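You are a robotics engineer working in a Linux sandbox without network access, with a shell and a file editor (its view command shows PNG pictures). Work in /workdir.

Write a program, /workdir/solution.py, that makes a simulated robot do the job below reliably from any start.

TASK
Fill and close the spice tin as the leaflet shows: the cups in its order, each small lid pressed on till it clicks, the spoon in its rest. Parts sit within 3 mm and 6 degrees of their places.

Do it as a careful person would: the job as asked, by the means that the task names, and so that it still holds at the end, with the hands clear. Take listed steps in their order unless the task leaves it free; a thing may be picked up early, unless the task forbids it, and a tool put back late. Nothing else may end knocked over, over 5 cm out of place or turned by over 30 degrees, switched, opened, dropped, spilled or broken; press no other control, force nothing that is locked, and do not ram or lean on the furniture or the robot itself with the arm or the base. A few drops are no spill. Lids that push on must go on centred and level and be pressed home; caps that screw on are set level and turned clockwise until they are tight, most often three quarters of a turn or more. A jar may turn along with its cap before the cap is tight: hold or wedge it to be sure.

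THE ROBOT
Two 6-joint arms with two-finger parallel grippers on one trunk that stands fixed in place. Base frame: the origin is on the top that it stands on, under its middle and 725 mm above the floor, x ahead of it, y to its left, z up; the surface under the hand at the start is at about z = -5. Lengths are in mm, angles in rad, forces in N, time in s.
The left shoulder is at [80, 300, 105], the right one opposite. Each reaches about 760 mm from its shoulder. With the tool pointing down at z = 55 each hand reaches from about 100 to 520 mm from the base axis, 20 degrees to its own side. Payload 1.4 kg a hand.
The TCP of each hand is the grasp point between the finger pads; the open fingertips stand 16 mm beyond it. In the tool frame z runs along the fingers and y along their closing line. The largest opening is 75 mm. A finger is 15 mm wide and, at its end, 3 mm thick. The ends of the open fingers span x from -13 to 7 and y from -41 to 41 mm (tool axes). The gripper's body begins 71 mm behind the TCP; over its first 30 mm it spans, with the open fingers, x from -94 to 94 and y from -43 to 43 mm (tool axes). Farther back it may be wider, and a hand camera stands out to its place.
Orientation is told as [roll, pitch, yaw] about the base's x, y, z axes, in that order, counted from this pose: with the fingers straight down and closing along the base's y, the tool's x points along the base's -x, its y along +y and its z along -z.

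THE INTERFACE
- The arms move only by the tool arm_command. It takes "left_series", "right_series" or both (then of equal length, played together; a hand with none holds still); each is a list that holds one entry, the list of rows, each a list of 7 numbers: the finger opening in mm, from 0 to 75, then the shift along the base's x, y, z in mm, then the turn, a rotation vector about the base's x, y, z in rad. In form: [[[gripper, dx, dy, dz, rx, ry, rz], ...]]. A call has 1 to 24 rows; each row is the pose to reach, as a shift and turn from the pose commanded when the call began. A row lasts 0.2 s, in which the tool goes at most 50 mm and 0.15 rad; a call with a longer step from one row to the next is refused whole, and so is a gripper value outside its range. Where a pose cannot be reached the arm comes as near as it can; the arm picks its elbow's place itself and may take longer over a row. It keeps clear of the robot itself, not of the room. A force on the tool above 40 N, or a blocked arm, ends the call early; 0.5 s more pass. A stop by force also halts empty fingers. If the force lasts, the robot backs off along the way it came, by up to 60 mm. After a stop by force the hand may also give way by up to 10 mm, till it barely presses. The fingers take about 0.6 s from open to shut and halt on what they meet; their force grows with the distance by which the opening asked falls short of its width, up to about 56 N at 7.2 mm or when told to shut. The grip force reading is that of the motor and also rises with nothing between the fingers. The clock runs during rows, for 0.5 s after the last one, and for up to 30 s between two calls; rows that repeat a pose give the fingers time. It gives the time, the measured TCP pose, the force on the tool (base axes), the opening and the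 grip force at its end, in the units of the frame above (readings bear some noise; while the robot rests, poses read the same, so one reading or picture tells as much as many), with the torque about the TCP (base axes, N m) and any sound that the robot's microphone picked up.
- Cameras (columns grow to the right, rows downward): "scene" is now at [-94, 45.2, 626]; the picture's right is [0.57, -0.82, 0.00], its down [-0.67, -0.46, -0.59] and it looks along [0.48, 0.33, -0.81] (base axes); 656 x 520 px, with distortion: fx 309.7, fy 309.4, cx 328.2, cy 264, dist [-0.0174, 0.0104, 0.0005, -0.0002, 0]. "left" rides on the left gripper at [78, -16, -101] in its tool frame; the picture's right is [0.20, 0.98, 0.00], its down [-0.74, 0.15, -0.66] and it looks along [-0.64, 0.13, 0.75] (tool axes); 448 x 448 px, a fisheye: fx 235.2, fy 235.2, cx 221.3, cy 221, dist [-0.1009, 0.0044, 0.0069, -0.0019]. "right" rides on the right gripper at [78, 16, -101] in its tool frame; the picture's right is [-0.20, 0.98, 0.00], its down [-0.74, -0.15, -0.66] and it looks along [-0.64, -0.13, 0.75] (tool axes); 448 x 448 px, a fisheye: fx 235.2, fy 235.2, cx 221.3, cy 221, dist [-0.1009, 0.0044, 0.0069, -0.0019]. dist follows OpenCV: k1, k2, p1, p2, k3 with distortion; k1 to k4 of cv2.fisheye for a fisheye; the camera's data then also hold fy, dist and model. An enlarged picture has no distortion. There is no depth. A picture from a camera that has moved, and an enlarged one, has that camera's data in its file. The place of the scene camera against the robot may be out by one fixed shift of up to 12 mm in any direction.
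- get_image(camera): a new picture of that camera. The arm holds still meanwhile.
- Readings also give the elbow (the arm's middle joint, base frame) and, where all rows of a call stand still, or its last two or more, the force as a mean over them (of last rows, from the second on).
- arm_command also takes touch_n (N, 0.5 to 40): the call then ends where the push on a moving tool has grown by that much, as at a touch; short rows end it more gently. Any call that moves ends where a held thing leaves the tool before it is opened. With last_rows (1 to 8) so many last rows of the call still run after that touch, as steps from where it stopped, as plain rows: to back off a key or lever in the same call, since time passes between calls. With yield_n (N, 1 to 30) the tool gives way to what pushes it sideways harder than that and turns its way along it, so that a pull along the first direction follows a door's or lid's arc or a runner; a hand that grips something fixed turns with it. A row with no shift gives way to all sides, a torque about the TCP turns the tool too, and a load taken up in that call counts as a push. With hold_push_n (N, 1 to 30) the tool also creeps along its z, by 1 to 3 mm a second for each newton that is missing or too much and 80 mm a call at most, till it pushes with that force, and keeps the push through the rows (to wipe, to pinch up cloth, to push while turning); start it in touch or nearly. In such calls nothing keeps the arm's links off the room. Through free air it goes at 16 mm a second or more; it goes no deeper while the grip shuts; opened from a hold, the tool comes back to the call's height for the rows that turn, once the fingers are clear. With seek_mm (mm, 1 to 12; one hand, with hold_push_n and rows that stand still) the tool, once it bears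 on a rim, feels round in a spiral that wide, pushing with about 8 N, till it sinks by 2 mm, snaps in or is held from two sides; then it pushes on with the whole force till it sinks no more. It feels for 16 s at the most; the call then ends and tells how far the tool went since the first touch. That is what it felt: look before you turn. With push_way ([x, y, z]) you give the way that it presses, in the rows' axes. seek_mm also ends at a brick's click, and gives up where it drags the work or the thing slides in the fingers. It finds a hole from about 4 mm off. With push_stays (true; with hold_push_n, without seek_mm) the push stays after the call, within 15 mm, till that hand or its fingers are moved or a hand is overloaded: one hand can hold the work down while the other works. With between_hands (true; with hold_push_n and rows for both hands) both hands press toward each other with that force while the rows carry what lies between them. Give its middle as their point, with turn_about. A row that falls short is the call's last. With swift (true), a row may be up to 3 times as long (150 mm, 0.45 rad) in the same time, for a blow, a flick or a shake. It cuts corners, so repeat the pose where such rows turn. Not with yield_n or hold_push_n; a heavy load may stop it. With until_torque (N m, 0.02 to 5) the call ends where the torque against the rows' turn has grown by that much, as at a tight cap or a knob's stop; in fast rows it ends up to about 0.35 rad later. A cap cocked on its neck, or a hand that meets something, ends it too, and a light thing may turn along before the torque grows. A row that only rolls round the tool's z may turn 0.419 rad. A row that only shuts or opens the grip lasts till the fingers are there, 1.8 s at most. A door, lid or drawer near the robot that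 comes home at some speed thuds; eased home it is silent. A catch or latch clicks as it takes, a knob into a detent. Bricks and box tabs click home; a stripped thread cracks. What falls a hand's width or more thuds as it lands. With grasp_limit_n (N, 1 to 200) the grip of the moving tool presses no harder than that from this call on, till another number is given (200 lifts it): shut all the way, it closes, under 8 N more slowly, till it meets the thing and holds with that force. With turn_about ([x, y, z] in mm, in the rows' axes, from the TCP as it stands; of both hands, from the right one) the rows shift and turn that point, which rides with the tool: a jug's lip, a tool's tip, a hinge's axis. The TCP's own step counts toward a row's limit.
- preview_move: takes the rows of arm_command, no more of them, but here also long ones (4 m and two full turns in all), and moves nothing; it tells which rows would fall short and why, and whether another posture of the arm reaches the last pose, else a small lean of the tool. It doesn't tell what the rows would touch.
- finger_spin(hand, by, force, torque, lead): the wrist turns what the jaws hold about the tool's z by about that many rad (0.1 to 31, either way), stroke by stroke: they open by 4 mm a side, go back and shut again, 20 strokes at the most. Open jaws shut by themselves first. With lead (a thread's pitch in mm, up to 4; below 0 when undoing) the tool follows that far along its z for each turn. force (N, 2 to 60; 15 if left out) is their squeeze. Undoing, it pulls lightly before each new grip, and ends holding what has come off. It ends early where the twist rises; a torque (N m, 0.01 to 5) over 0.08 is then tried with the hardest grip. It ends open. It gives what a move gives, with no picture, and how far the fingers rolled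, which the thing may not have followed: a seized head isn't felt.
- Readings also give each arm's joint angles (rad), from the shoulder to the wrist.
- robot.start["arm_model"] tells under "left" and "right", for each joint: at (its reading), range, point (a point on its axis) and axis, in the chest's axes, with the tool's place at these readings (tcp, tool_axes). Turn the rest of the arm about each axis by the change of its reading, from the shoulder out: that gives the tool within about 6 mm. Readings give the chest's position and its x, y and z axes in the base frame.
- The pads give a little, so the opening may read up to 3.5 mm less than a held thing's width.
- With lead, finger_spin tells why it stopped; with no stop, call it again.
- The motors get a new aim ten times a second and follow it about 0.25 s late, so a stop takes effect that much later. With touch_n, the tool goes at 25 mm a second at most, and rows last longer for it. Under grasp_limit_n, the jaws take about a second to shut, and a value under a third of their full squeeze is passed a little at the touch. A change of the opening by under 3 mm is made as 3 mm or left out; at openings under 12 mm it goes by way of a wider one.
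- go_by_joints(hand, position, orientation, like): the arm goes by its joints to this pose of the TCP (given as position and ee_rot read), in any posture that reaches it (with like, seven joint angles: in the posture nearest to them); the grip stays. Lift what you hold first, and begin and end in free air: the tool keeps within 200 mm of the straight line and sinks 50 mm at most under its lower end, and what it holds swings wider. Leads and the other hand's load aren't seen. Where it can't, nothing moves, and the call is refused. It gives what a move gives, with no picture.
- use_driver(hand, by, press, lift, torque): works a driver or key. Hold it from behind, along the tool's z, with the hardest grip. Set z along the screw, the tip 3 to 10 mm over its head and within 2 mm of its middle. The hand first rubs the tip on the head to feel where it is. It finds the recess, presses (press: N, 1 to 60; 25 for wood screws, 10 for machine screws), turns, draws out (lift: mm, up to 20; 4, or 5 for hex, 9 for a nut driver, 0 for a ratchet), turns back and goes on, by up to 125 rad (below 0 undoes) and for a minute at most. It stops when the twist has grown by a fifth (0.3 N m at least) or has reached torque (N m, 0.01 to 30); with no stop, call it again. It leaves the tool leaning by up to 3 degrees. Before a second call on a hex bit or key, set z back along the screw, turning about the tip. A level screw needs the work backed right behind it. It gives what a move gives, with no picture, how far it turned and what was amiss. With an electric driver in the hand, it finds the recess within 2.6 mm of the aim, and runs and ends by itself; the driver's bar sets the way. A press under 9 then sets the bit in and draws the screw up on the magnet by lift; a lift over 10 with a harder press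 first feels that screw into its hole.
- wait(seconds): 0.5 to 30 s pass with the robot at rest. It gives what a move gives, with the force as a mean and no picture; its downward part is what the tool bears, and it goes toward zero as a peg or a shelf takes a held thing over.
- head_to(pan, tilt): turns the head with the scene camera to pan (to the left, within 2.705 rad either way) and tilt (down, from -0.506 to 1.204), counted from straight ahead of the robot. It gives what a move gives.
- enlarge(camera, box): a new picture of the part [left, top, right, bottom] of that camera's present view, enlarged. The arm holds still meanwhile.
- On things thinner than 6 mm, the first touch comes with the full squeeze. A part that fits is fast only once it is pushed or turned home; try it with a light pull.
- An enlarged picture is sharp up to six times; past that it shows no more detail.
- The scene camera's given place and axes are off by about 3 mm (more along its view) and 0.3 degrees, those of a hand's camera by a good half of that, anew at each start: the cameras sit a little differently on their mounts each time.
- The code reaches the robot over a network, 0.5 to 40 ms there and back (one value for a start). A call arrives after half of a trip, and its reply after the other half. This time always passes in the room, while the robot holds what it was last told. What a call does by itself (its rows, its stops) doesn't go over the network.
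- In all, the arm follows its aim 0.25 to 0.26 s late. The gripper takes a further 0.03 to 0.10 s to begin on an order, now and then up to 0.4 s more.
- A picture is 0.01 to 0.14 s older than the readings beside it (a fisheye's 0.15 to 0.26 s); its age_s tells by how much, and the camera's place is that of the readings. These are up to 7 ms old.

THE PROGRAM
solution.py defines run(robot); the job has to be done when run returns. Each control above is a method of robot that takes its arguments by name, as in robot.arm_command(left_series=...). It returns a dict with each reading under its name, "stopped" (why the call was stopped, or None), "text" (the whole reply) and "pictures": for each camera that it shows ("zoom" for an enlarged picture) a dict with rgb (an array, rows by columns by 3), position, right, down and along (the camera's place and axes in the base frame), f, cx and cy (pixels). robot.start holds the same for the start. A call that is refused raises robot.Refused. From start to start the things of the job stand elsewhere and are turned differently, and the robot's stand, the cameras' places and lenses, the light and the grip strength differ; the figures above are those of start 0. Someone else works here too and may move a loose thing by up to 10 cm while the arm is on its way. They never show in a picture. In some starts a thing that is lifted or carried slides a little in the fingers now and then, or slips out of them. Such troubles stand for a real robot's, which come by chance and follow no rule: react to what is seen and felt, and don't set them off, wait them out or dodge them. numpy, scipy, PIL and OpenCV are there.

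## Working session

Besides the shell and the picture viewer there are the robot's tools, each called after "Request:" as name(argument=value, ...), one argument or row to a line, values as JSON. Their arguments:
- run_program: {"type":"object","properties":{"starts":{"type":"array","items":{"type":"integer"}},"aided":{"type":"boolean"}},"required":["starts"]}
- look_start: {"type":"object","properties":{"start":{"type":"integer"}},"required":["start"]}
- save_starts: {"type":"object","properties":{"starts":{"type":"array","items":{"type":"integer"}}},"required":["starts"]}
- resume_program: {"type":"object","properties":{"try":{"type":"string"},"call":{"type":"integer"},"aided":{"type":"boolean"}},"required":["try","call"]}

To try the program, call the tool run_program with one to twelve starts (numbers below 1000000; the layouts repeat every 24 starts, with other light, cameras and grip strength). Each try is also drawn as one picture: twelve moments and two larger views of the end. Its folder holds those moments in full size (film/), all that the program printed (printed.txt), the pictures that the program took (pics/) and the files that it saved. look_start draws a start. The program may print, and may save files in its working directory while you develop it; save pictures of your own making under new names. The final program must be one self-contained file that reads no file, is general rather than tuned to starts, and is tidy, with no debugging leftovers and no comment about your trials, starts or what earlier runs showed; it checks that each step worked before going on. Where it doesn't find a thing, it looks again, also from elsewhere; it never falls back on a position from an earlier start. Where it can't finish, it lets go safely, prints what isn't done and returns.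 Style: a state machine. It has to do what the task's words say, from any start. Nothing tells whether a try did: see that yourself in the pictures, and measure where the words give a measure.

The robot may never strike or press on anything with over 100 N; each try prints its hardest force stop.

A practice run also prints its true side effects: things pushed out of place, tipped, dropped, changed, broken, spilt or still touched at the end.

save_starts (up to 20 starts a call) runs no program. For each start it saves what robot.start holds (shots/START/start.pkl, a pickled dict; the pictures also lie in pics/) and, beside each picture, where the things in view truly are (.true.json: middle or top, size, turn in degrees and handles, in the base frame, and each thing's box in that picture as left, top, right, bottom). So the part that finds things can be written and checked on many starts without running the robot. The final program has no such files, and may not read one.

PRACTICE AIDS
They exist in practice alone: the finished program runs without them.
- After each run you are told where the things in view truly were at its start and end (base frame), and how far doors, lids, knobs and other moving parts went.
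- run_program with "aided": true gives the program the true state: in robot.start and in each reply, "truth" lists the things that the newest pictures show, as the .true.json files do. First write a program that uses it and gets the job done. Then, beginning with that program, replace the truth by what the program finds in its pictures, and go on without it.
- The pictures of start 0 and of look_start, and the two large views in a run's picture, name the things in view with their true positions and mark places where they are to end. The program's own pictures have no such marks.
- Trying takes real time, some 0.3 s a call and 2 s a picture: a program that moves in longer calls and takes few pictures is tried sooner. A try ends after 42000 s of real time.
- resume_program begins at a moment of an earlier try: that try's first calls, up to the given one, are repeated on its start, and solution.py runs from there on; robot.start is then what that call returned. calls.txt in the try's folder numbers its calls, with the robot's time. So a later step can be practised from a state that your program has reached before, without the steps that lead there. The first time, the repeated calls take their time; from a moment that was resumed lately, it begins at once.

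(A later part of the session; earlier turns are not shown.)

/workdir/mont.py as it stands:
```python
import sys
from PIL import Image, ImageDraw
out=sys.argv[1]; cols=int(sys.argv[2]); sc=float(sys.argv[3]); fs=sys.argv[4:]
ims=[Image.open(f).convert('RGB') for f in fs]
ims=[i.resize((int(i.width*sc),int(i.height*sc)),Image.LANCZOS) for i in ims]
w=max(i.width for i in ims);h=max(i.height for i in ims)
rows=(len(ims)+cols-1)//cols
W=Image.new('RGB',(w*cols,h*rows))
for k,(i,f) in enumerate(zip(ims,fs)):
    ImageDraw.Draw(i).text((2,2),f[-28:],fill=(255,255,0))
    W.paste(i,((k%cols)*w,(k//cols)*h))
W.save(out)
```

View /workdir/pics/a.png

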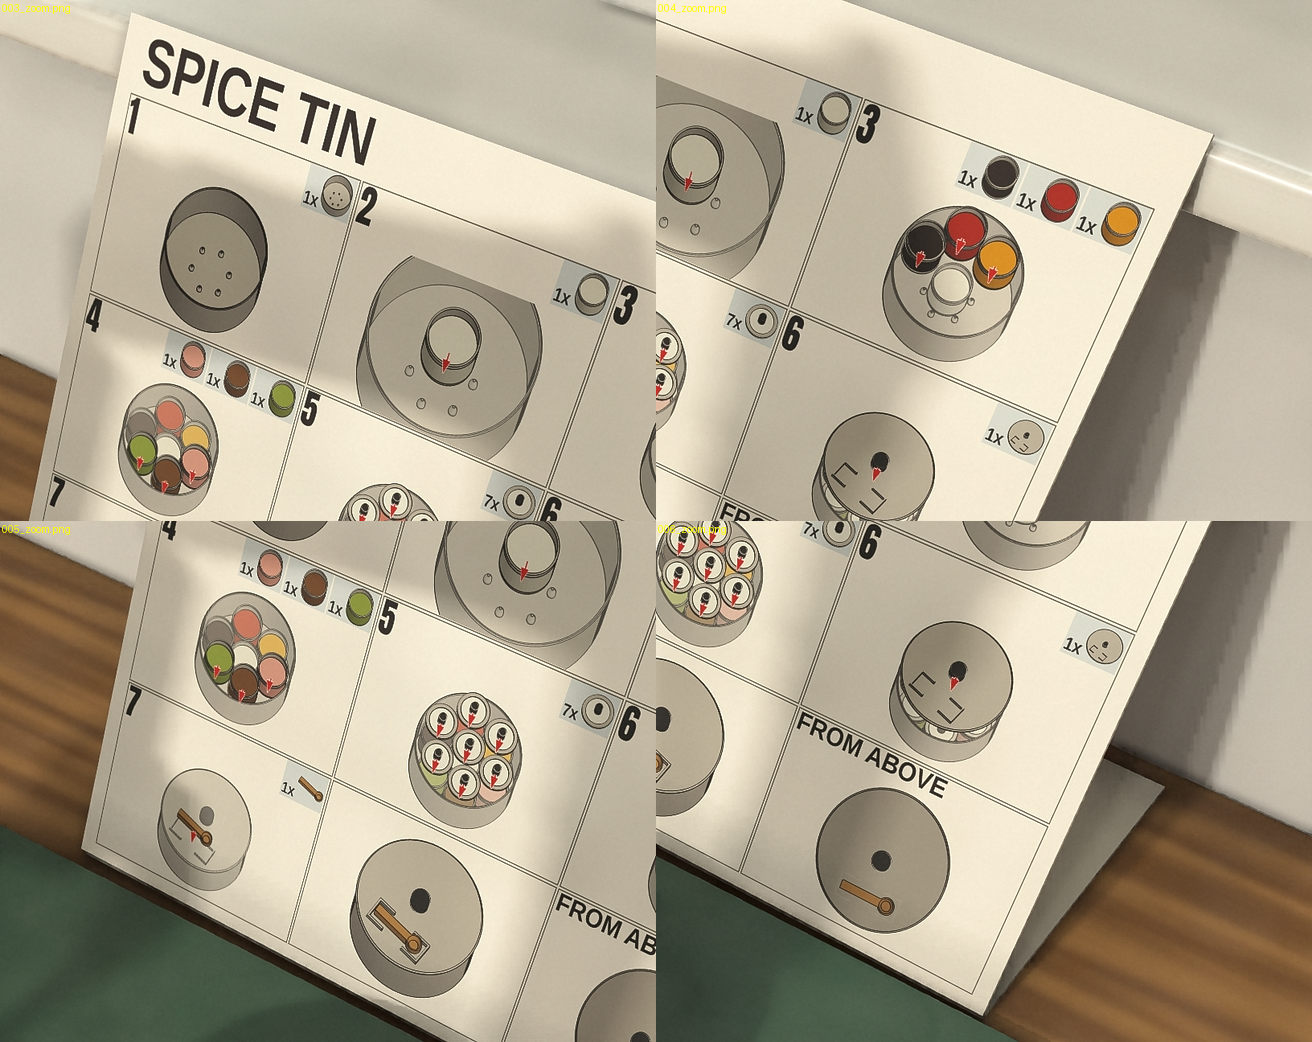

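View /workdir/pics/b.png

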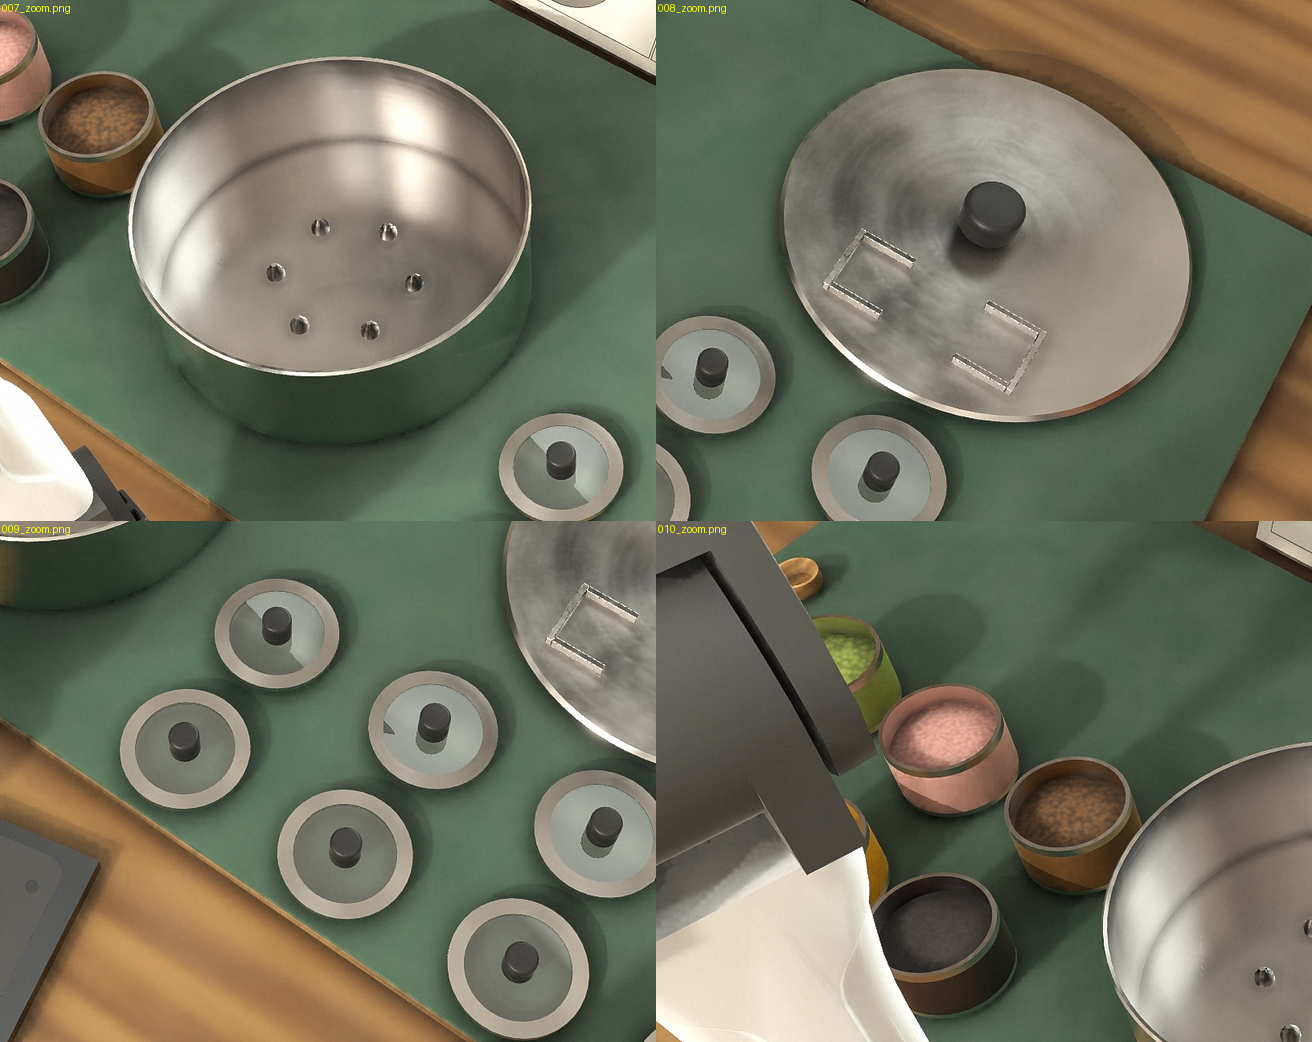

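View /workdir/runs/002_start8/film.png

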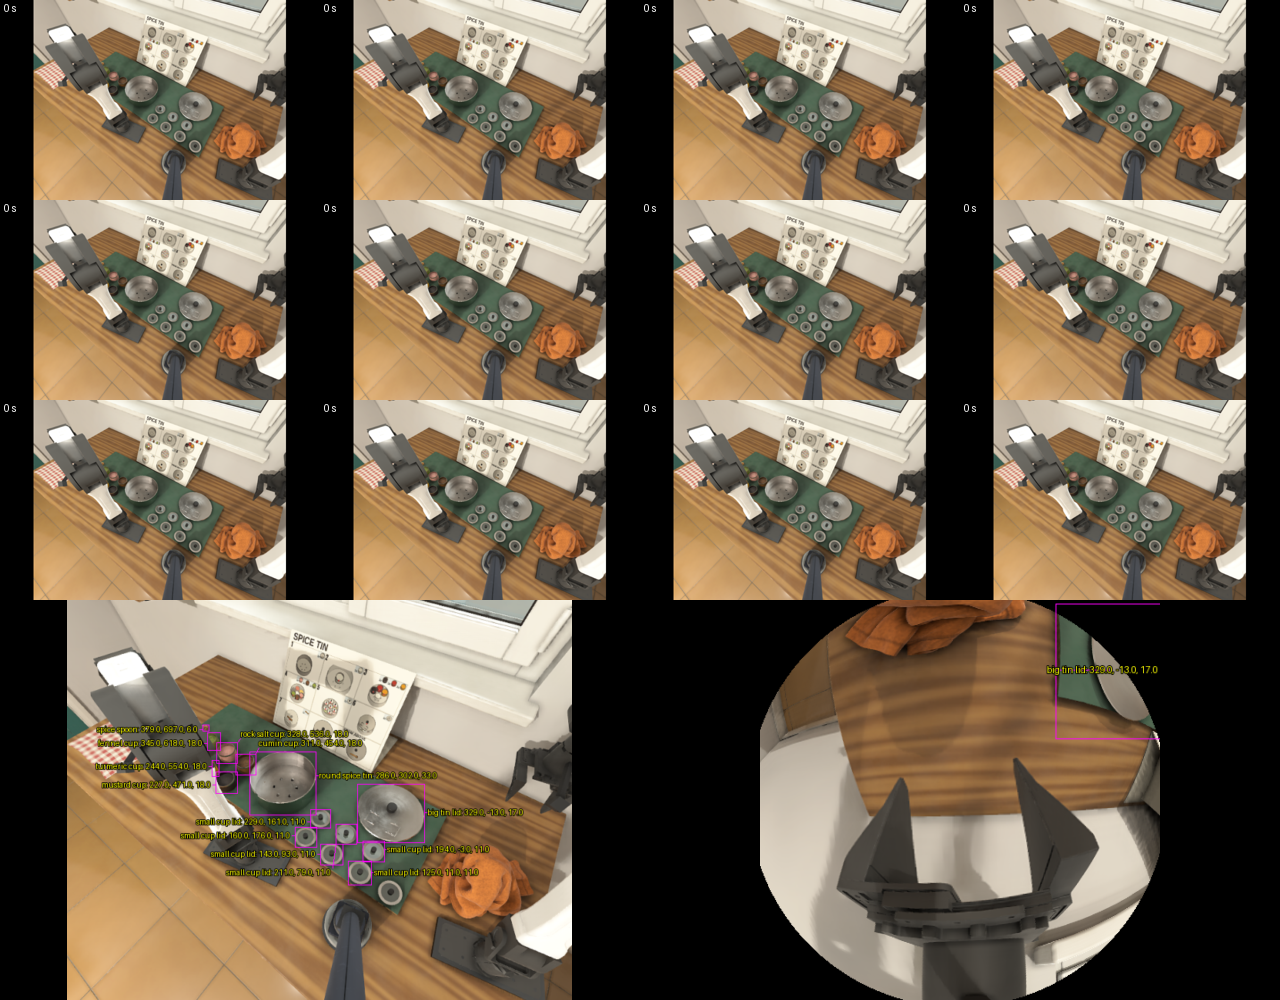

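Request:
look_start(
  start=8,
)

```text
time_s: 0.0
left_position: [158.6, 540.0, 131.4]
left_ee_rot: [0.009, 0.003, 0.004]
left_ft_force: [-0.1, -0.7, -0.2]
left_moment: [0.02, -0.02, 0.01]
left_opening: 75.0
left_grip_force: 0.0
left_joint angles: [-1.03, 0.021, 0.0, 1.778, 1.335, 1.58, -1.026]
left_elbow: [73.0, 322.0, 368.9]
right_position: [398.1, -297.6, 130.6]
right_ee_rot: [0.004, 0.0, -0.002]
right_ft_force: [-1.0, -0.5, -0.8]
right_moment: [0.02, -0.02, 0.01]
right_opening: 75.0
right_grip_force: 0.0
right_joint angles: [0.003, 0.435, 0.0, 1.272, 1.435, 1.567, 0.005]
right_elbow: [191.0, -299.0, 344.9]
chest position: [0.1, -0.1, 105.0]
chest axes: [[1.0, 0.0, 0.0], [0.0, 1.0, 0.0], [0.0, 0.0, 1.0]]
head pan, tilt: [0.405, 1.011]
pictures: runs/003_start8/pics/000_scene.png, runs/003_start8/pics/000_right.png, runs/003_start8/pics/000_left.png
```

```bash
cd /workdir && cat > solution.py <<'E'
import numpy as np, time, pickle, os, sys
from scipy.spatial.transform import Rotation as Rot
LOG=[]
def run(robot):
    print(os.getcwd(), sys.version, os.cpu_count())
    print(robot.start.get('truth'))
    cmd=np.array(robot.start['left_position'],float)
    def call(name,**k):
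        t=time.time()
        r=getattr(robot,name)(**k)
        LOG.append((name,k,{a:b for a,b in r.items() if a!='pictures'}))
        r['dt']=time.time()-t
        return r
    def mv(d,n=None,g=75,rot=(0,0,0),hold=0):
        nonlocal cmd
        d=np.array(d,float); rot=np.array(rot,float)
        n=n or max(1,int(np.ceil(max(np.linalg.norm(d)/25,np.linalg.norm(rot)/0.1))))
        rows=[[g,*(d*(i+1)/n),*(rot*(i+1)/n)] for i in range(n)]
        rows+= [rows[-1]]*hold
        r=call('arm_command',left_series=[[list(map(float,x)) for x in rows]])
        cmd=cmd+d
        print(d,'t',r['time_s'],'err',np.round(np.array(r['left_position'])-cmd,1),r['left_ee_rot'],r['left_ft_force'],r['stopped'],list(r['pictures']),round(r['dt'],2))
        return r
    r=mv([0,0,30])
    print(r['text']); print(r.keys())
    mv(np.array([286,302,160])-cmd)
    r=call('get_image',camera='left'); print(r['dt'],r.keys(),r['text'])
    print(r.get('truth'))
    r=call('get_image',camera='scene'); print(r['dt'])
    mv([0,0,-60])
    r=call('get_image',camera='left')
    for box in ([24,24,424,424],[74,0,374,300],[124,60,324,260],[174,120,274,220]):
        r=call('enlarge',camera='left',box=box); print(r['dt'],r['text'],{k:(v.shape if k=='rgb' else v) for k,v in r['pictures']['zoom'].items()})
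    r=call('enlarge',camera='scene',box=[205,145,355,295])
    r=call('wait',seconds=2); print(np.round(np.array(r['left_position'])-cmd,1))
    for ax in range(3):
        for s in (1,-1):
            for i in range(8):
                d=np.zeros(3); d[ax]=s*1.0
                mv(d)
    pickle.dump(LOG,open('log.pkl','wb'))
E
```

```text
(no output)
```

Request:
run_program(
  starts=[8],
  aided=true,
)

```text
start 8: the program ran to its end; ended at 42 s after 60 calls; force stops 0; side effects: none; picture: runs/004_start8/film.png
truly, at the start (base frame, mm): round spice tin middle [286.0, 302.0, 33.0], turned -102.0 degrees; salt cup middle [261.0, 636.0, 18.0], turned -102.0 degrees; turmeric cup middle [244.0, 554.0, 18.0], turned -102.0 degrees; chilli cup middle [279.0, 718.0, 18.0], turned -102.0 degrees; mustard cup middle [227.0, 471.0, 18.0], turned -102.0 degrees; fennel cup middle [345.0, 618.0, 18.0], turned -102.0 degrees; cumin cup middle [311.0, 454.0, 18.0], turned -102.0 degrees; rock salt cup middle [328.0, 536.0, 18.0], turned -102.0 degrees; big tin lid middle [329.0, -13.0, 17.0], turned -102.0 degrees; spice spoon middle [379.0, 697.0, 6.0], turned -12.0 degrees; small cup lid middle [160.0, 176.0, 11.0], turned -102.0 degrees; small cup lid middle [229.0, 161.0, 11.0], turned -102.0 degrees; small cup lid middle [143.0, 93.0, 11.0], turned -102.0 degrees; small cup lid middle [211.0, 79.0, 11.0], turned -102.0 degrees; small cup lid middle [125.0, 11.0, 11.0], turned -102.0 degrees; small cup lid middle [194.0, -3.0, 11.0], turned -102.0 degrees
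truly, at the end (base frame, mm): round spice tin middle [286.0, 302.0, 33.0], turned -102.0 degrees; salt cup middle [261.0, 636.0, 18.0], turned -102.0 degrees; turmeric cup middle [244.0, 554.0, 18.0], turned -102.0 degrees; chilli cup middle [279.0, 718.0, 18.0], turned -102.0 degrees; mustard cup middle [227.0, 471.0, 18.0], turned -102.0 degrees; fennel cup middle [345.0, 618.0, 18.0], turned -102.0 degrees; cumin cup middle [311.0, 454.0, 18.0], turned -102.0 degrees; rock salt cup middle [328.0, 536.0, 18.0], turned -102.0 degrees; big tin lid middle [329.0, -13.0, 17.0], turned -102.0 degrees; spice spoon middle [379.0, 697.0, 6.0], turned -12.0 degrees; small cup lid middle [160.0, 176.0, 11.0], turned -102.0 degrees; small cup lid middle [229.0, 161.0, 11.0], turned -102.0 degrees; small cup lid middle [143.0, 93.0, 11.0], turned -102.0 degrees; small cup lid middle [211.0, 79.0, 11.0], turned -102.0 degrees; small cup lid middle [125.0, 11.0, 11.0], turned -102.0 degrees; small cup lid middle [194.0, -3.0, 11.0], turned -102.0 degrees
 1. 0.] t 23.2 err [-0.5 -1.9 -0.1] [0.003, 0.005, 0.005] [0.5, -1.1, 0.2] None [] 0.58
[0. 1. 0.] t 24.0 err [-0.5 -1.7 -0.4] [0.004, 0.005, 0.007] [0.5, -0.5, 0.2] None [] 0.54
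[0. 1. 0.] t 24.7 err [-0.4 -2.1 -0.4] [0.004, 0.005, 0.007] [-1.9, 0.6, -0.2] None [] 0.84
[ 0. -1.  0.] t 25.4 err [-0.4 -1.1 -0.4] [0.004, 0.005, 0.007] [-1.0, 0.7, -0.5] None [] 0.57
[ 0. -1.  0.] t 26.1 err [-0.4 -1.1  0.3] [0.003, 0.005, 0.003] [-0.1, 0.5, -0.9] None [] 0.5
[ 0. -1.  0.] t 26.8 err [-0.4 -0.8  0. ] [0.003, 0.005, 0.002] [0.6, 1.0, 0.3] None [] 0.5
[ 0. -1.  0.] t 27.6 err [-0.5 -1.   0.1] [0.003, 0.005, 0.002] [1.5, -0.1, -0.6] None [] 0.54
[ 0. -1.  0.] t 28.3 err [-0.4 -0.9  0.1] [0.003, 0.005, 0.002] [0.8, 0.5, -0.2] None [] 0.49
[ 0. -1.  0.] t 29.0 err [-0.4 -0.8  0.1] [0.003, 0.005, 0.002] [1.9, 0.0, -0.2] None [] 0.5
[ 0. -1.  0.] t 29.7 err [-0.5 -1.4  0. ] [0.003, 0.005, 0.002] [-0.2, 0.9, -0.2] None [] 0.77
[ 0. -1.  0.] t 30.4 err [-0.5 -0.3  0. ] [0.003, 0.005, 0.0] [1.6, 0.3, 0.5] None [] 0.47
[0. 0. 1.] t 31.1 err [-0.1 -0.8  0.1] [0.003, 0.003, 0.002] [-1.9, 1.0, -1.2] None [] 0.5
[0. 0. 1.] t 31.9 err [ 0.1 -1.  -0.1] [0.003, 0.005, 0.002] [0.2, 0.2, -1.1] None [] 0.5
[0. 0. 1.] t 32.6 err [-0.1 -1.1 -0.8] [0.003, 0.005, 0.002] [0.4, 0.3, -2.3] None [] 0.48
[0. 0. 1.] t 33.3 err [ 0.6 -0.8 -0.2] [0.003, 0.003, 0.002] [-0.8, 0.7, -0.5] None [] 0.5
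[0. 0. 1.] t 34.0 err [ 0.4 -1.2 -0.4] [0.003, 0.003, 0.002] [-0.8, 0.6, -0.5] None [] 0.5
[0. 0. 1.] t 34.7 err [ 0.2 -1.2 -1.1] [0.003, 0.003, 0.002] [-0.2, 0.6, -1.1] None [] 0.72
[0. 0. 1.] t 35.4 err [-0.1 -1.3 -0.6] [0.003, 0.005, 0.002] [-0.3, 1.7, -1.8] None [] 0.58
[0. 0. 1.] t 36.2 err [-0.1 -1.1 -0.1] [0.003, 0.005, 0.002] [-0.2, -0.3, -1.3] None [] 0.57
[ 0.  0. -1.] t 36.9 err [-0.5 -1.2 -0.4] [0.004, 0.007, 0.002] [1.3, 0.8, 0.8] None [] 0.56
[ 0.  0. -1.] t 37.6 err [-0.4 -0.8  0.2] [0.003, 0.005, 0.002] [0.6, -0.3, 1.0] None [] 0.62
[ 0.  0. -1.] t 38.3 err [-0.4 -0.6  0.6] [0.003, 0.005, 0.004] [0.8, 0.3, 1.3] None [] 0.68
[ 0.  0. -1.] t 39.0 err [-0.4 -0.9  0.5] [0.003, 0.005, 0.004] [0.3, 0.2, 0.6] None [] 0.68
[ 0.  0. -1.] t 39.8 err [-0.3 -0.8  1. ] [0.003, 0.005, 0.004] [-0.4, -0.2, 1.1] None [] 0.97
[ 0.  0. -1.] t 40.5 err [ 0.  -0.9  0.6] [0.003, 0.003, 0.004] [-2.0, 0.2, 1.5] None [] 0.69
[ 0.  0. -1.] t 41.2 err [-0.6 -1.   0.8] [0.003, 0.005, 0.004] [1.2, -0.2, 0.2] None [] 0.64
[ 0.  0. -1.] t 41.9 err [-0.6 -1.3  0.6] [0.003, 0.005, 0.004] [-1.1, 0.9, 0.1] None [] 0.7
```

```bash
cd /workdir; d=$(ls -d runs/* | tail -1); ls $d $d/pics; cut -c1-420 $d/printed.txt | head -48
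```

```text
runs/004_start8:
calls.txt
film
film.png
log.pkl
pics
printed.txt
solution.py

runs/004_start8/pics:
000_left.json
000_left.png
000_right.json
000_right.png
000_scene.json
000_scene.png
003_left.json
003_left.png
004_scene.json
004_scene.png
006_left.json
006_left.png
007_zoom.json
007_zoom.png
008_zoom.json
008_zoom.png
009_zoom.json
009_zoom.png
010_zoom.json
010_zoom.png
011_zoom.json
011_zoom.png
/workdir/runs/004_start8 3.13.15 (main, Aug  5 2026, 12:25:43) [GCC 15.3.0] 2
[{'name': 'round spice tin', 'centre': [286.0, 302.0, 33.0], 'size': [188.0, 188.0, 64.0], 'yaw': -102.0, 'tilt': 0, 'foot_top_z': [1.0, 65.0]}, {'name': 'salt cup', 'centre': [261.0, 636.0, 18.0], 'size': [58.0, 58.0, 34.0], 'yaw': -102.0, 'tilt': 0, 'foot_top_z': [1.0, 35.0]}, {'name': 'turmeric cup', 'centre': [244.0, 554.0, 18.0], 'size': [58.0, 58.0, 34.0], 'yaw': -102.0, 'tilt': 0, 'foot_top_z': [1.0, 35.0]}, {
[ 0.  0. 30.] t 0.9 err [ 0.6  0.9 -0.7] [0.011, 0.003, 0.004] [-1.6, -1.7, -1.5] None [] 0.81
time_s: 0.9
left_position: [159.2, 540.9, 160.7]
left_ee_rot: [0.011, 0.003, 0.004]
left_ft_force: [-1.6, -1.7, -1.5]
left_moment: [0.01, 0.01, 0.02]
left_opening: 75.0
left_grip_force: 0.1
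left_joint angles: [-1.03, 0.031, 0.0, 1.653, 1.449, 1.58, -1.025]
left_elbow: [75.0, 324.0, 369.1]
right_position: [398.1, -297.5, 130.6]
right_ee_rot: [0.004, 0.0, -0.002]
right_ft_force: [0.3, -0.7, -0.6]
right_moment: [-0.01, -0.04, -0.02]
right_opening: 75.0
right_grip_force: 0.0
right_joint angles: [0.005, 0.435, 0.0, 1.272, 1.435, 1.567, 0.005]
right_elbow: [191.0, -299.0, 344.9]
left joints allow a turn about the tool's z of: [0.873, -3.316]
chest position: [0.1, -0.1, 105.0]
chest axes: [[1.0, 0.0, 0.0], [0.0, 1.0, 0.0], [0.0, 0.0, 1.0]]
head pan, tilt: [0.405, 1.011]
dict_keys(['stopped', 'text', 'time_s', 'left_position', 'left_ee_rot', 'left_ft_force', 'left_moment', 'left_opening', 'left_grip_force', 'left_joint angles', 'left_elbow', 'right_position', 'right_ee_rot', 'right_ft_force', 'right_moment', 'right_opening', 'right_grip_force', 'right_joint angles', 'right_elbow', "left joints allow a turn about the tool's z of", 'chest position', 'chest axes', 'head pan, tilt', 'tru
[ 127.4 -238.    -1.4] t 3.6 err [-0.9 -1.2 -0.7] [0.002, 0.005, 0.0] [-1.8, 0.4, -1.3] None [] 2.26
0.6012618541717529 dict_keys(['stopped', 'text', 'taken', 'truth', 'pictures', 'dt']) taken
[{'name': 'round spice tin', 'centre': [286.0, 302.0, 33.0], 'size': [188.0, 188.0, 64.0], 'yaw': -102.0, 'tilt': 0, 'foot_top_z': [1.0, 65.0]}, {'name': 'salt cup', 'centre': [261.0, 636.0, 18.0], 'size': [58.0, 58.0, 34.0], 'yaw': -102.0, 'tilt': 0, 'foot_top_z': [1.0, 35.0]}, {'name': 'turmeric cup', 'centre': [244.0, 554.0, 18.0], 'size': [58.0, 58.0, 34.0], 'yaw': -102.0, 'tilt': 0, 'foot_top_z': [1.0, 35.0]}, {
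0.531965970993042
[  0.   0. -60.] t 4.8 err [-0.5 -0.8  0.1] [0.002, 0.003, 0.002] [0.6, 0.3, 1.6] None [] 1.08
0.43851613998413086 0.44 times; it has an f, cx and cy of its own {'position': array([207.4, 285.7, 201.4]), 'right': array([-0.2042,  0.979 ,  0.0024]), 'down': array([0.7411, 0.153 , 0.6539]), 'along': array([ 0.6397,  0.1353, -0.7567]), 'f': 104.5, 'cx': 223.8, 'cy': 223.8, 'age_s': 0.156, 'rgb': (448, 448, 3)}
0.3789663314819336 0.44 times; it has an f, cx and cy of its own {'position': array([207.4, 285.7, 201.4]), 'right': array([-0.2042,  0.979 ,  0.0024]), 'down': array([0.7411, 0.1529, 0.6538]), 'along': array([ 0.6397,  0.1353, -0.7567]), 'f': 104.5, 'cx': 223.8, 'cy': 223.8, 'age_s': 0.176, 'rgb': (448, 448, 3)}
0.4282214641571045 1.53 times; it has an f, cx and cy of its own {'position': array([207.4, 285.7, 201.4]), 'right': array([-0.2041,  0.979 ,  0.0024]), 'down': array([0.7412, 0.1529, 0.6538]), 'along': array([ 0.6396,  0.1352, -0.7568]), 'f': 359.7, 'cx': 216.0, 'cy': 372.4, 'age_s': 0.173, 'rgb': (448, 448, 3)}
0.4011986255645752 4.00 times; it has an f, cx and cy of its own {'position': array([207.4, 285.7, 201.4]), 'right': array([-0.2041,  0.979 ,  0.0024]), 'down': array([0.7412, 0.1529, 0.6537]), 'along': array([ 0.6396,  0.1352, -0.7568]), 'f': 940.5, 'cx': 211.1, 'cy': 451.9, 'age_s': 0.159, 'rgb': (448, 448, 3)}
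[-0.6 -0.7  0.2]
[1. 0. 0.] t 8.2 err [-0.7 -0.5  0.4] [0.002, 0.005, 0.003] [-1.9, 0.6, -0.6] None [] 0.66
[1. 0. 0.] t 8.9 err [-1.  -1.3  0.3] [0.002, 0.005, 0.002] [-1.0, -0.1, -1.0] None [] 0.62
[1. 0. 0.] t 9.6 err [-0.9 -0.5 -0.9] [0.002, 0.007, 0.003] [-2.2, 0.0, -1.1] None [] 0.9
[1. 0. 0.] t 10.3 err [-1.  -0.9 -1. ] [0.002, 0.007, 0.001] [-1.2, -0.1, -0.8] None [] 0.63
[1. 0. 0.] t 11.1 err [-1.3 -0.8 -0.7] [0.002, 0.007, 0.003] [-0.5, 0.0, -0.1] None [] 0.64
[1. 0. 0.] t 11.8 err [-1.  -0.6 -0.6] [0.002, 0.005, 0.003] [-2.4, 0.4, -1.1] None [] 0.65
[1. 0. 0.] t 12.5 err [-1.2 -0.4 -0.8] [0.002, 0.005, 0.003] [-1.9, 0.2, -1.3] None [] 0.64
[1. 0. 0.] t 13.2 err [-0.4 -0.8  0.3] [0.002, 0.003, 0.003] [-1.6, -0.1, -0.5] None [] 0.64
[-1.  0.  0.] t 13.9 err [ 0.4 -0.4  0.3] [0.002, 0.003, 0.003] [1.3, 0.4, 0.3] None [] 0.66
[-1.  0.  0.] t 14.7 err [ 0.7 -0.9  0.2] [0.002, 0.003, 0.002] [1.3, 0.1, 0.5] None [] 0.87
[-1.  0.  0.] t 15.4 err [ 0.7 -0.5  0.3] [0.002, 0.003, 0.003] [1.4, -0.7, 0.2] None [] 0.84
[-1.  0.  0.] t 16.1 err [ 0.2 -0.6  0. ] [0.002, 0.003, 0.003] [2.4, 0.7, 1.2] None [] 0.67
[-1.  0.  0.] t 16.8 err [ 1.2 -0.6  0. ] [0.002, 0.003, 0.003] [2.1, 0.4, 0.0] None [] 0.6
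```

```bash
cd /workdir/runs/004_start8/pics; python3 ../../../mont.py /workdir/pics/a.png 3 1 003_left.png 006_left.png 008_zoom.png 009_zoom.png 010_zoom.png 011_zoom.png
```

```text
(no output)
```

View /workdir/pics/a.png

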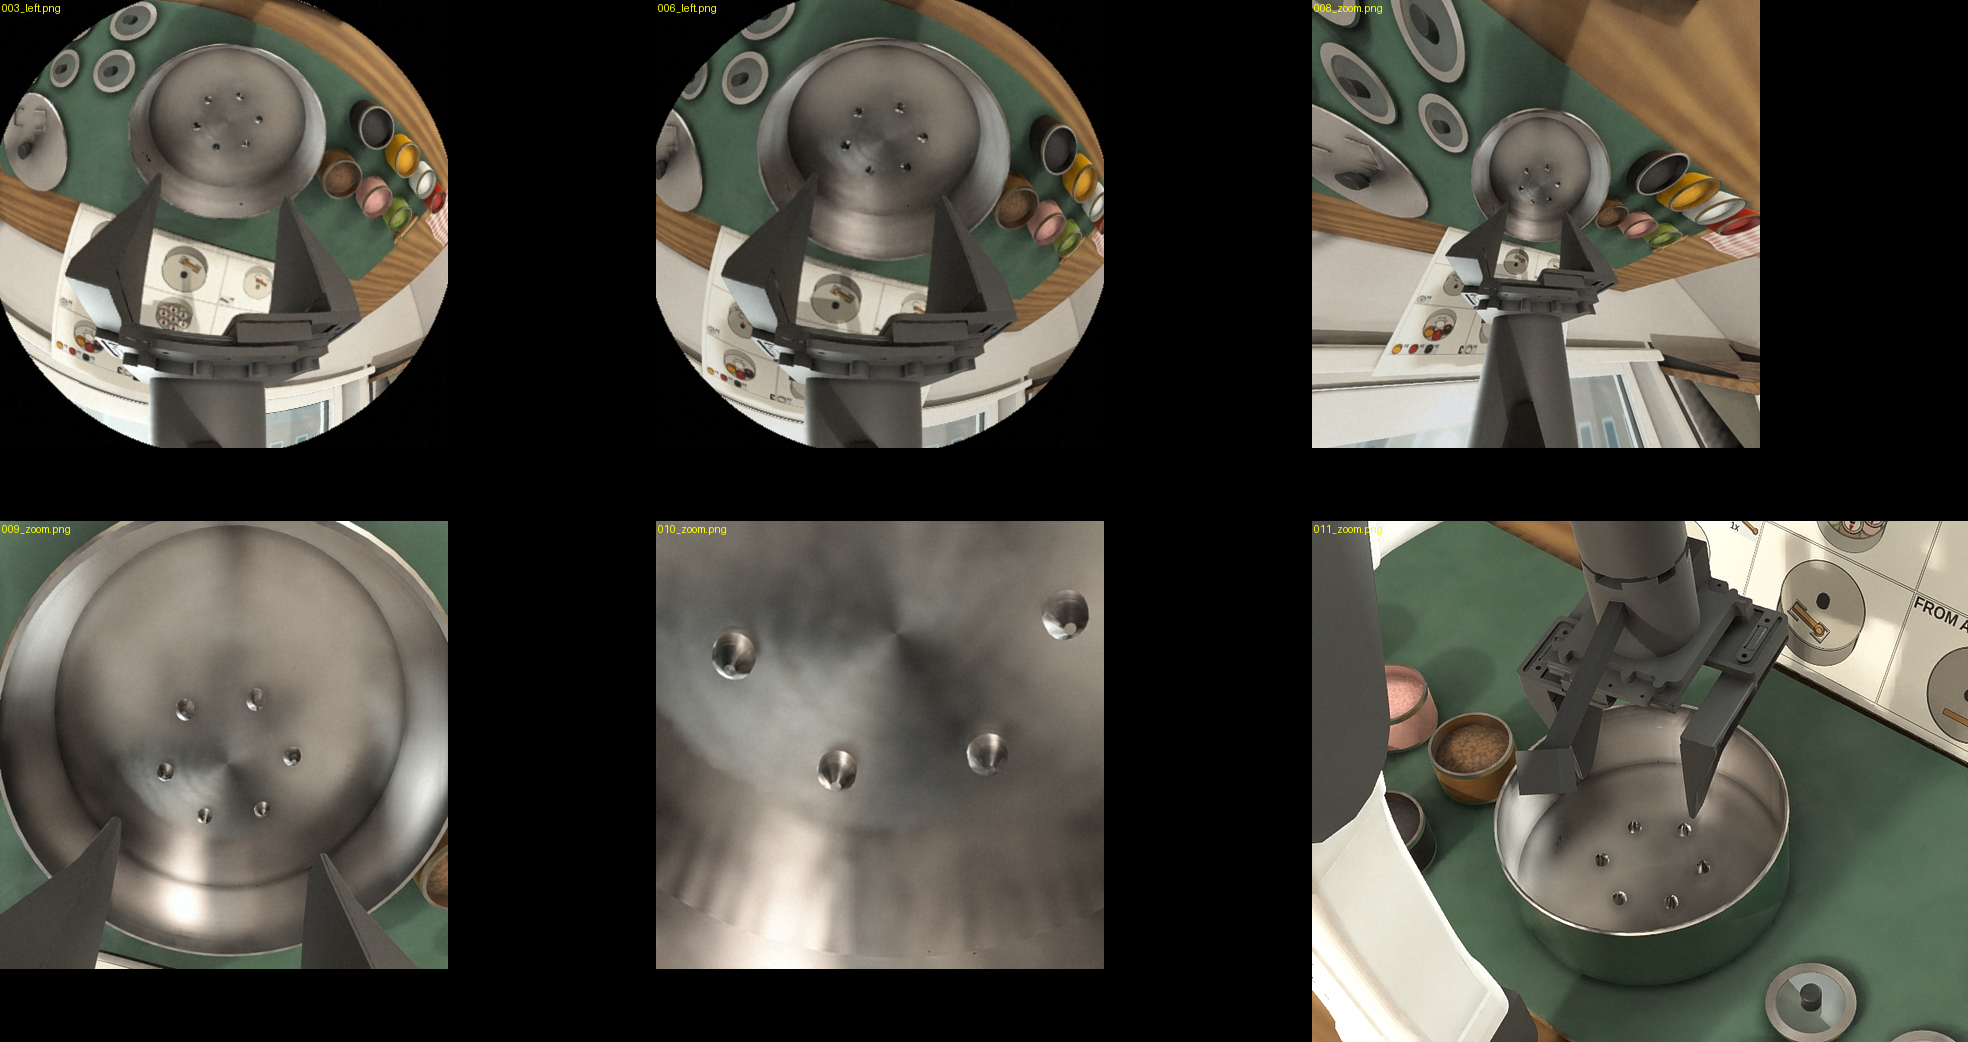

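```bash
mkdir -p /workdir/dev && cd /workdir
cat > dev/basic.py <<'E'
import numpy as np, pickle, time, cv2
from scipy.spatial.transform import Rotation as Rot
R0=np.diag([-1.,1,-1])
def Rz(a): return Rot.from_rotvec([0,0,a]).as_matrix()
class Bot:
    def __init__(s,robot):
        s.robot=robot; s.log=[('start',{},s.strip(robot.start))]; s.last=robot.start; s.n=0
        s.p={h:np.array(robot.start[h+'_position'],float) for h in('left','right')}
        s.R={h:Rot.from_euler('xyz',robot.start[h+'_ee_rot']).as_matrix() for h in('left','right')}
        s.g={'left':75.,'right':75.}
    def strip(s,r):
        d={a:b for a,b in r.items() if a!='pictures'}
        d['pictures']={c:{k:v for k,v in p.items() if k!='rgb'} for c,p in r['pictures'].items()}
        return d
    def call(s,name,**k):
        r=getattr(s.robot,name)(**k); s.n+=1
        s.log.append((name,k,s.strip(r)))
        if 'left_position' in r: s.last=r
        return r
    def go(s,p=None,R=None,g=None,hand='left',step=30,hold=0,**kw):
        p=s.p[hand] if p is None else np.array(p,float); R=s.R[hand] if R is None else R
        if g is not None: s.g[hand]=g
        d=p-s.p[hand]; rv=Rot.from_matrix(R@s.R[hand].T).as_rotvec()
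        n=min(24-hold,max(1,int(np.ceil(max(np.linalg.norm(d)/step,np.linalg.norm(rv)/0.13)))))
        rows=[[float(x) for x in (s.g[hand],*(d*(i+1)/n),*(rv*(i+1)/n))] for i in range(n)]
        rows+=[rows[-1]]*hold
        r=s.call('arm_command',**{hand+'_series':[rows]},**kw)
        s.p[hand]=p; s.R[hand]=R
        er=Rot.from_matrix(Rot.from_euler('xyz',r[hand+'_ee_rot']).as_matrix()@R.T).as_rotvec()
        print(s.n,r['time_s'],np.round(p,1),'err',np.round(np.array(r[hand+'_position'])-p,1),np.round(er,3),'F',r[hand+'_ft_force'],'g',r[hand+'_opening'],r[hand+'_grip_force'],r['stopped'] or '',[ (k,v) for k,v in r.items() if 'sound' in k or 'heard' in k] or '')
        return r
    def save(s): pickle.dump(s.log,open('log.pkl','wb'))
E
cat > solution.py <<'E'
import sys; sys.path.insert(0,'/workdir/dev')
from basic import *
def run(robot):
    b=Bot(robot)
    tin=[t for t in robot.start['truth'] if t['name']=='round spice tin'][0]
    yaw=np.radians(tin['yaw']+90); c=np.array([*tin['centre'][:2],tin['foot_top_z'][0]])
    def M(x,y,z): return c+Rz(yaw)@np.array([x,y,z],float)
    b.go(b.p['left']+[0,0,30])
    poses=[(0,0,160,0),(0,0,110,0),(0,0,110,.5),(0,0,110,1.0),(0,0,110,.5),(0,0,110,0),(0,0,110,-1),(0,0,110,0),(50,0,110,0),(0,0,110,0),(-60,0,110,0),(0,0,110,0),(0,40,110,0),(0,0,110,0),(0,-40,110,0),(0,0,110,0),
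      (0,-160,130,0),(-30,-230,80,0),(-50,-330,90,-.6),(-100,-400,70,-1),(60,-300,120,-.5),(0,-160,160,-.5),(0,160,160,0),(-30,230,90,.5),(-30,330,90,1),(-80,400,80,1),(20,400,90,0.3)]
    for x,y,z,a in poses:
        b.go(M(x,y,z),Rz(yaw+a),hold=1)
        b.call('enlarge',camera='left',box=[100,40,340,260])
    b.go(M(-60,100,200),Rz(yaw))
    b.go([60,640,200],Rz(1.57))
    b.go([-120,560,200],Rz(2.1))
    p=b.call('get_image',camera='scene')['pictures']['scene']
    for x,y,h in [(0,0,55),(-45,200,45),(-45,350,45),(-70,-190,50),(-70,-330,55),(105,-300,50),(170,0,110)]:
        v=M(x,y,30)-p['position']; u=p['cx']+p['f']*(v@p['right'])/(v@p['along']); w=p['cy']+p['f']*(v@p['down'])/(v@p['along'])
        b.call('enlarge',camera='scene',box=[int(u-h),max(0,int(w-h)),int(u+h),int(w+h)])
    b.save()
E
```

```text
(no output)
```

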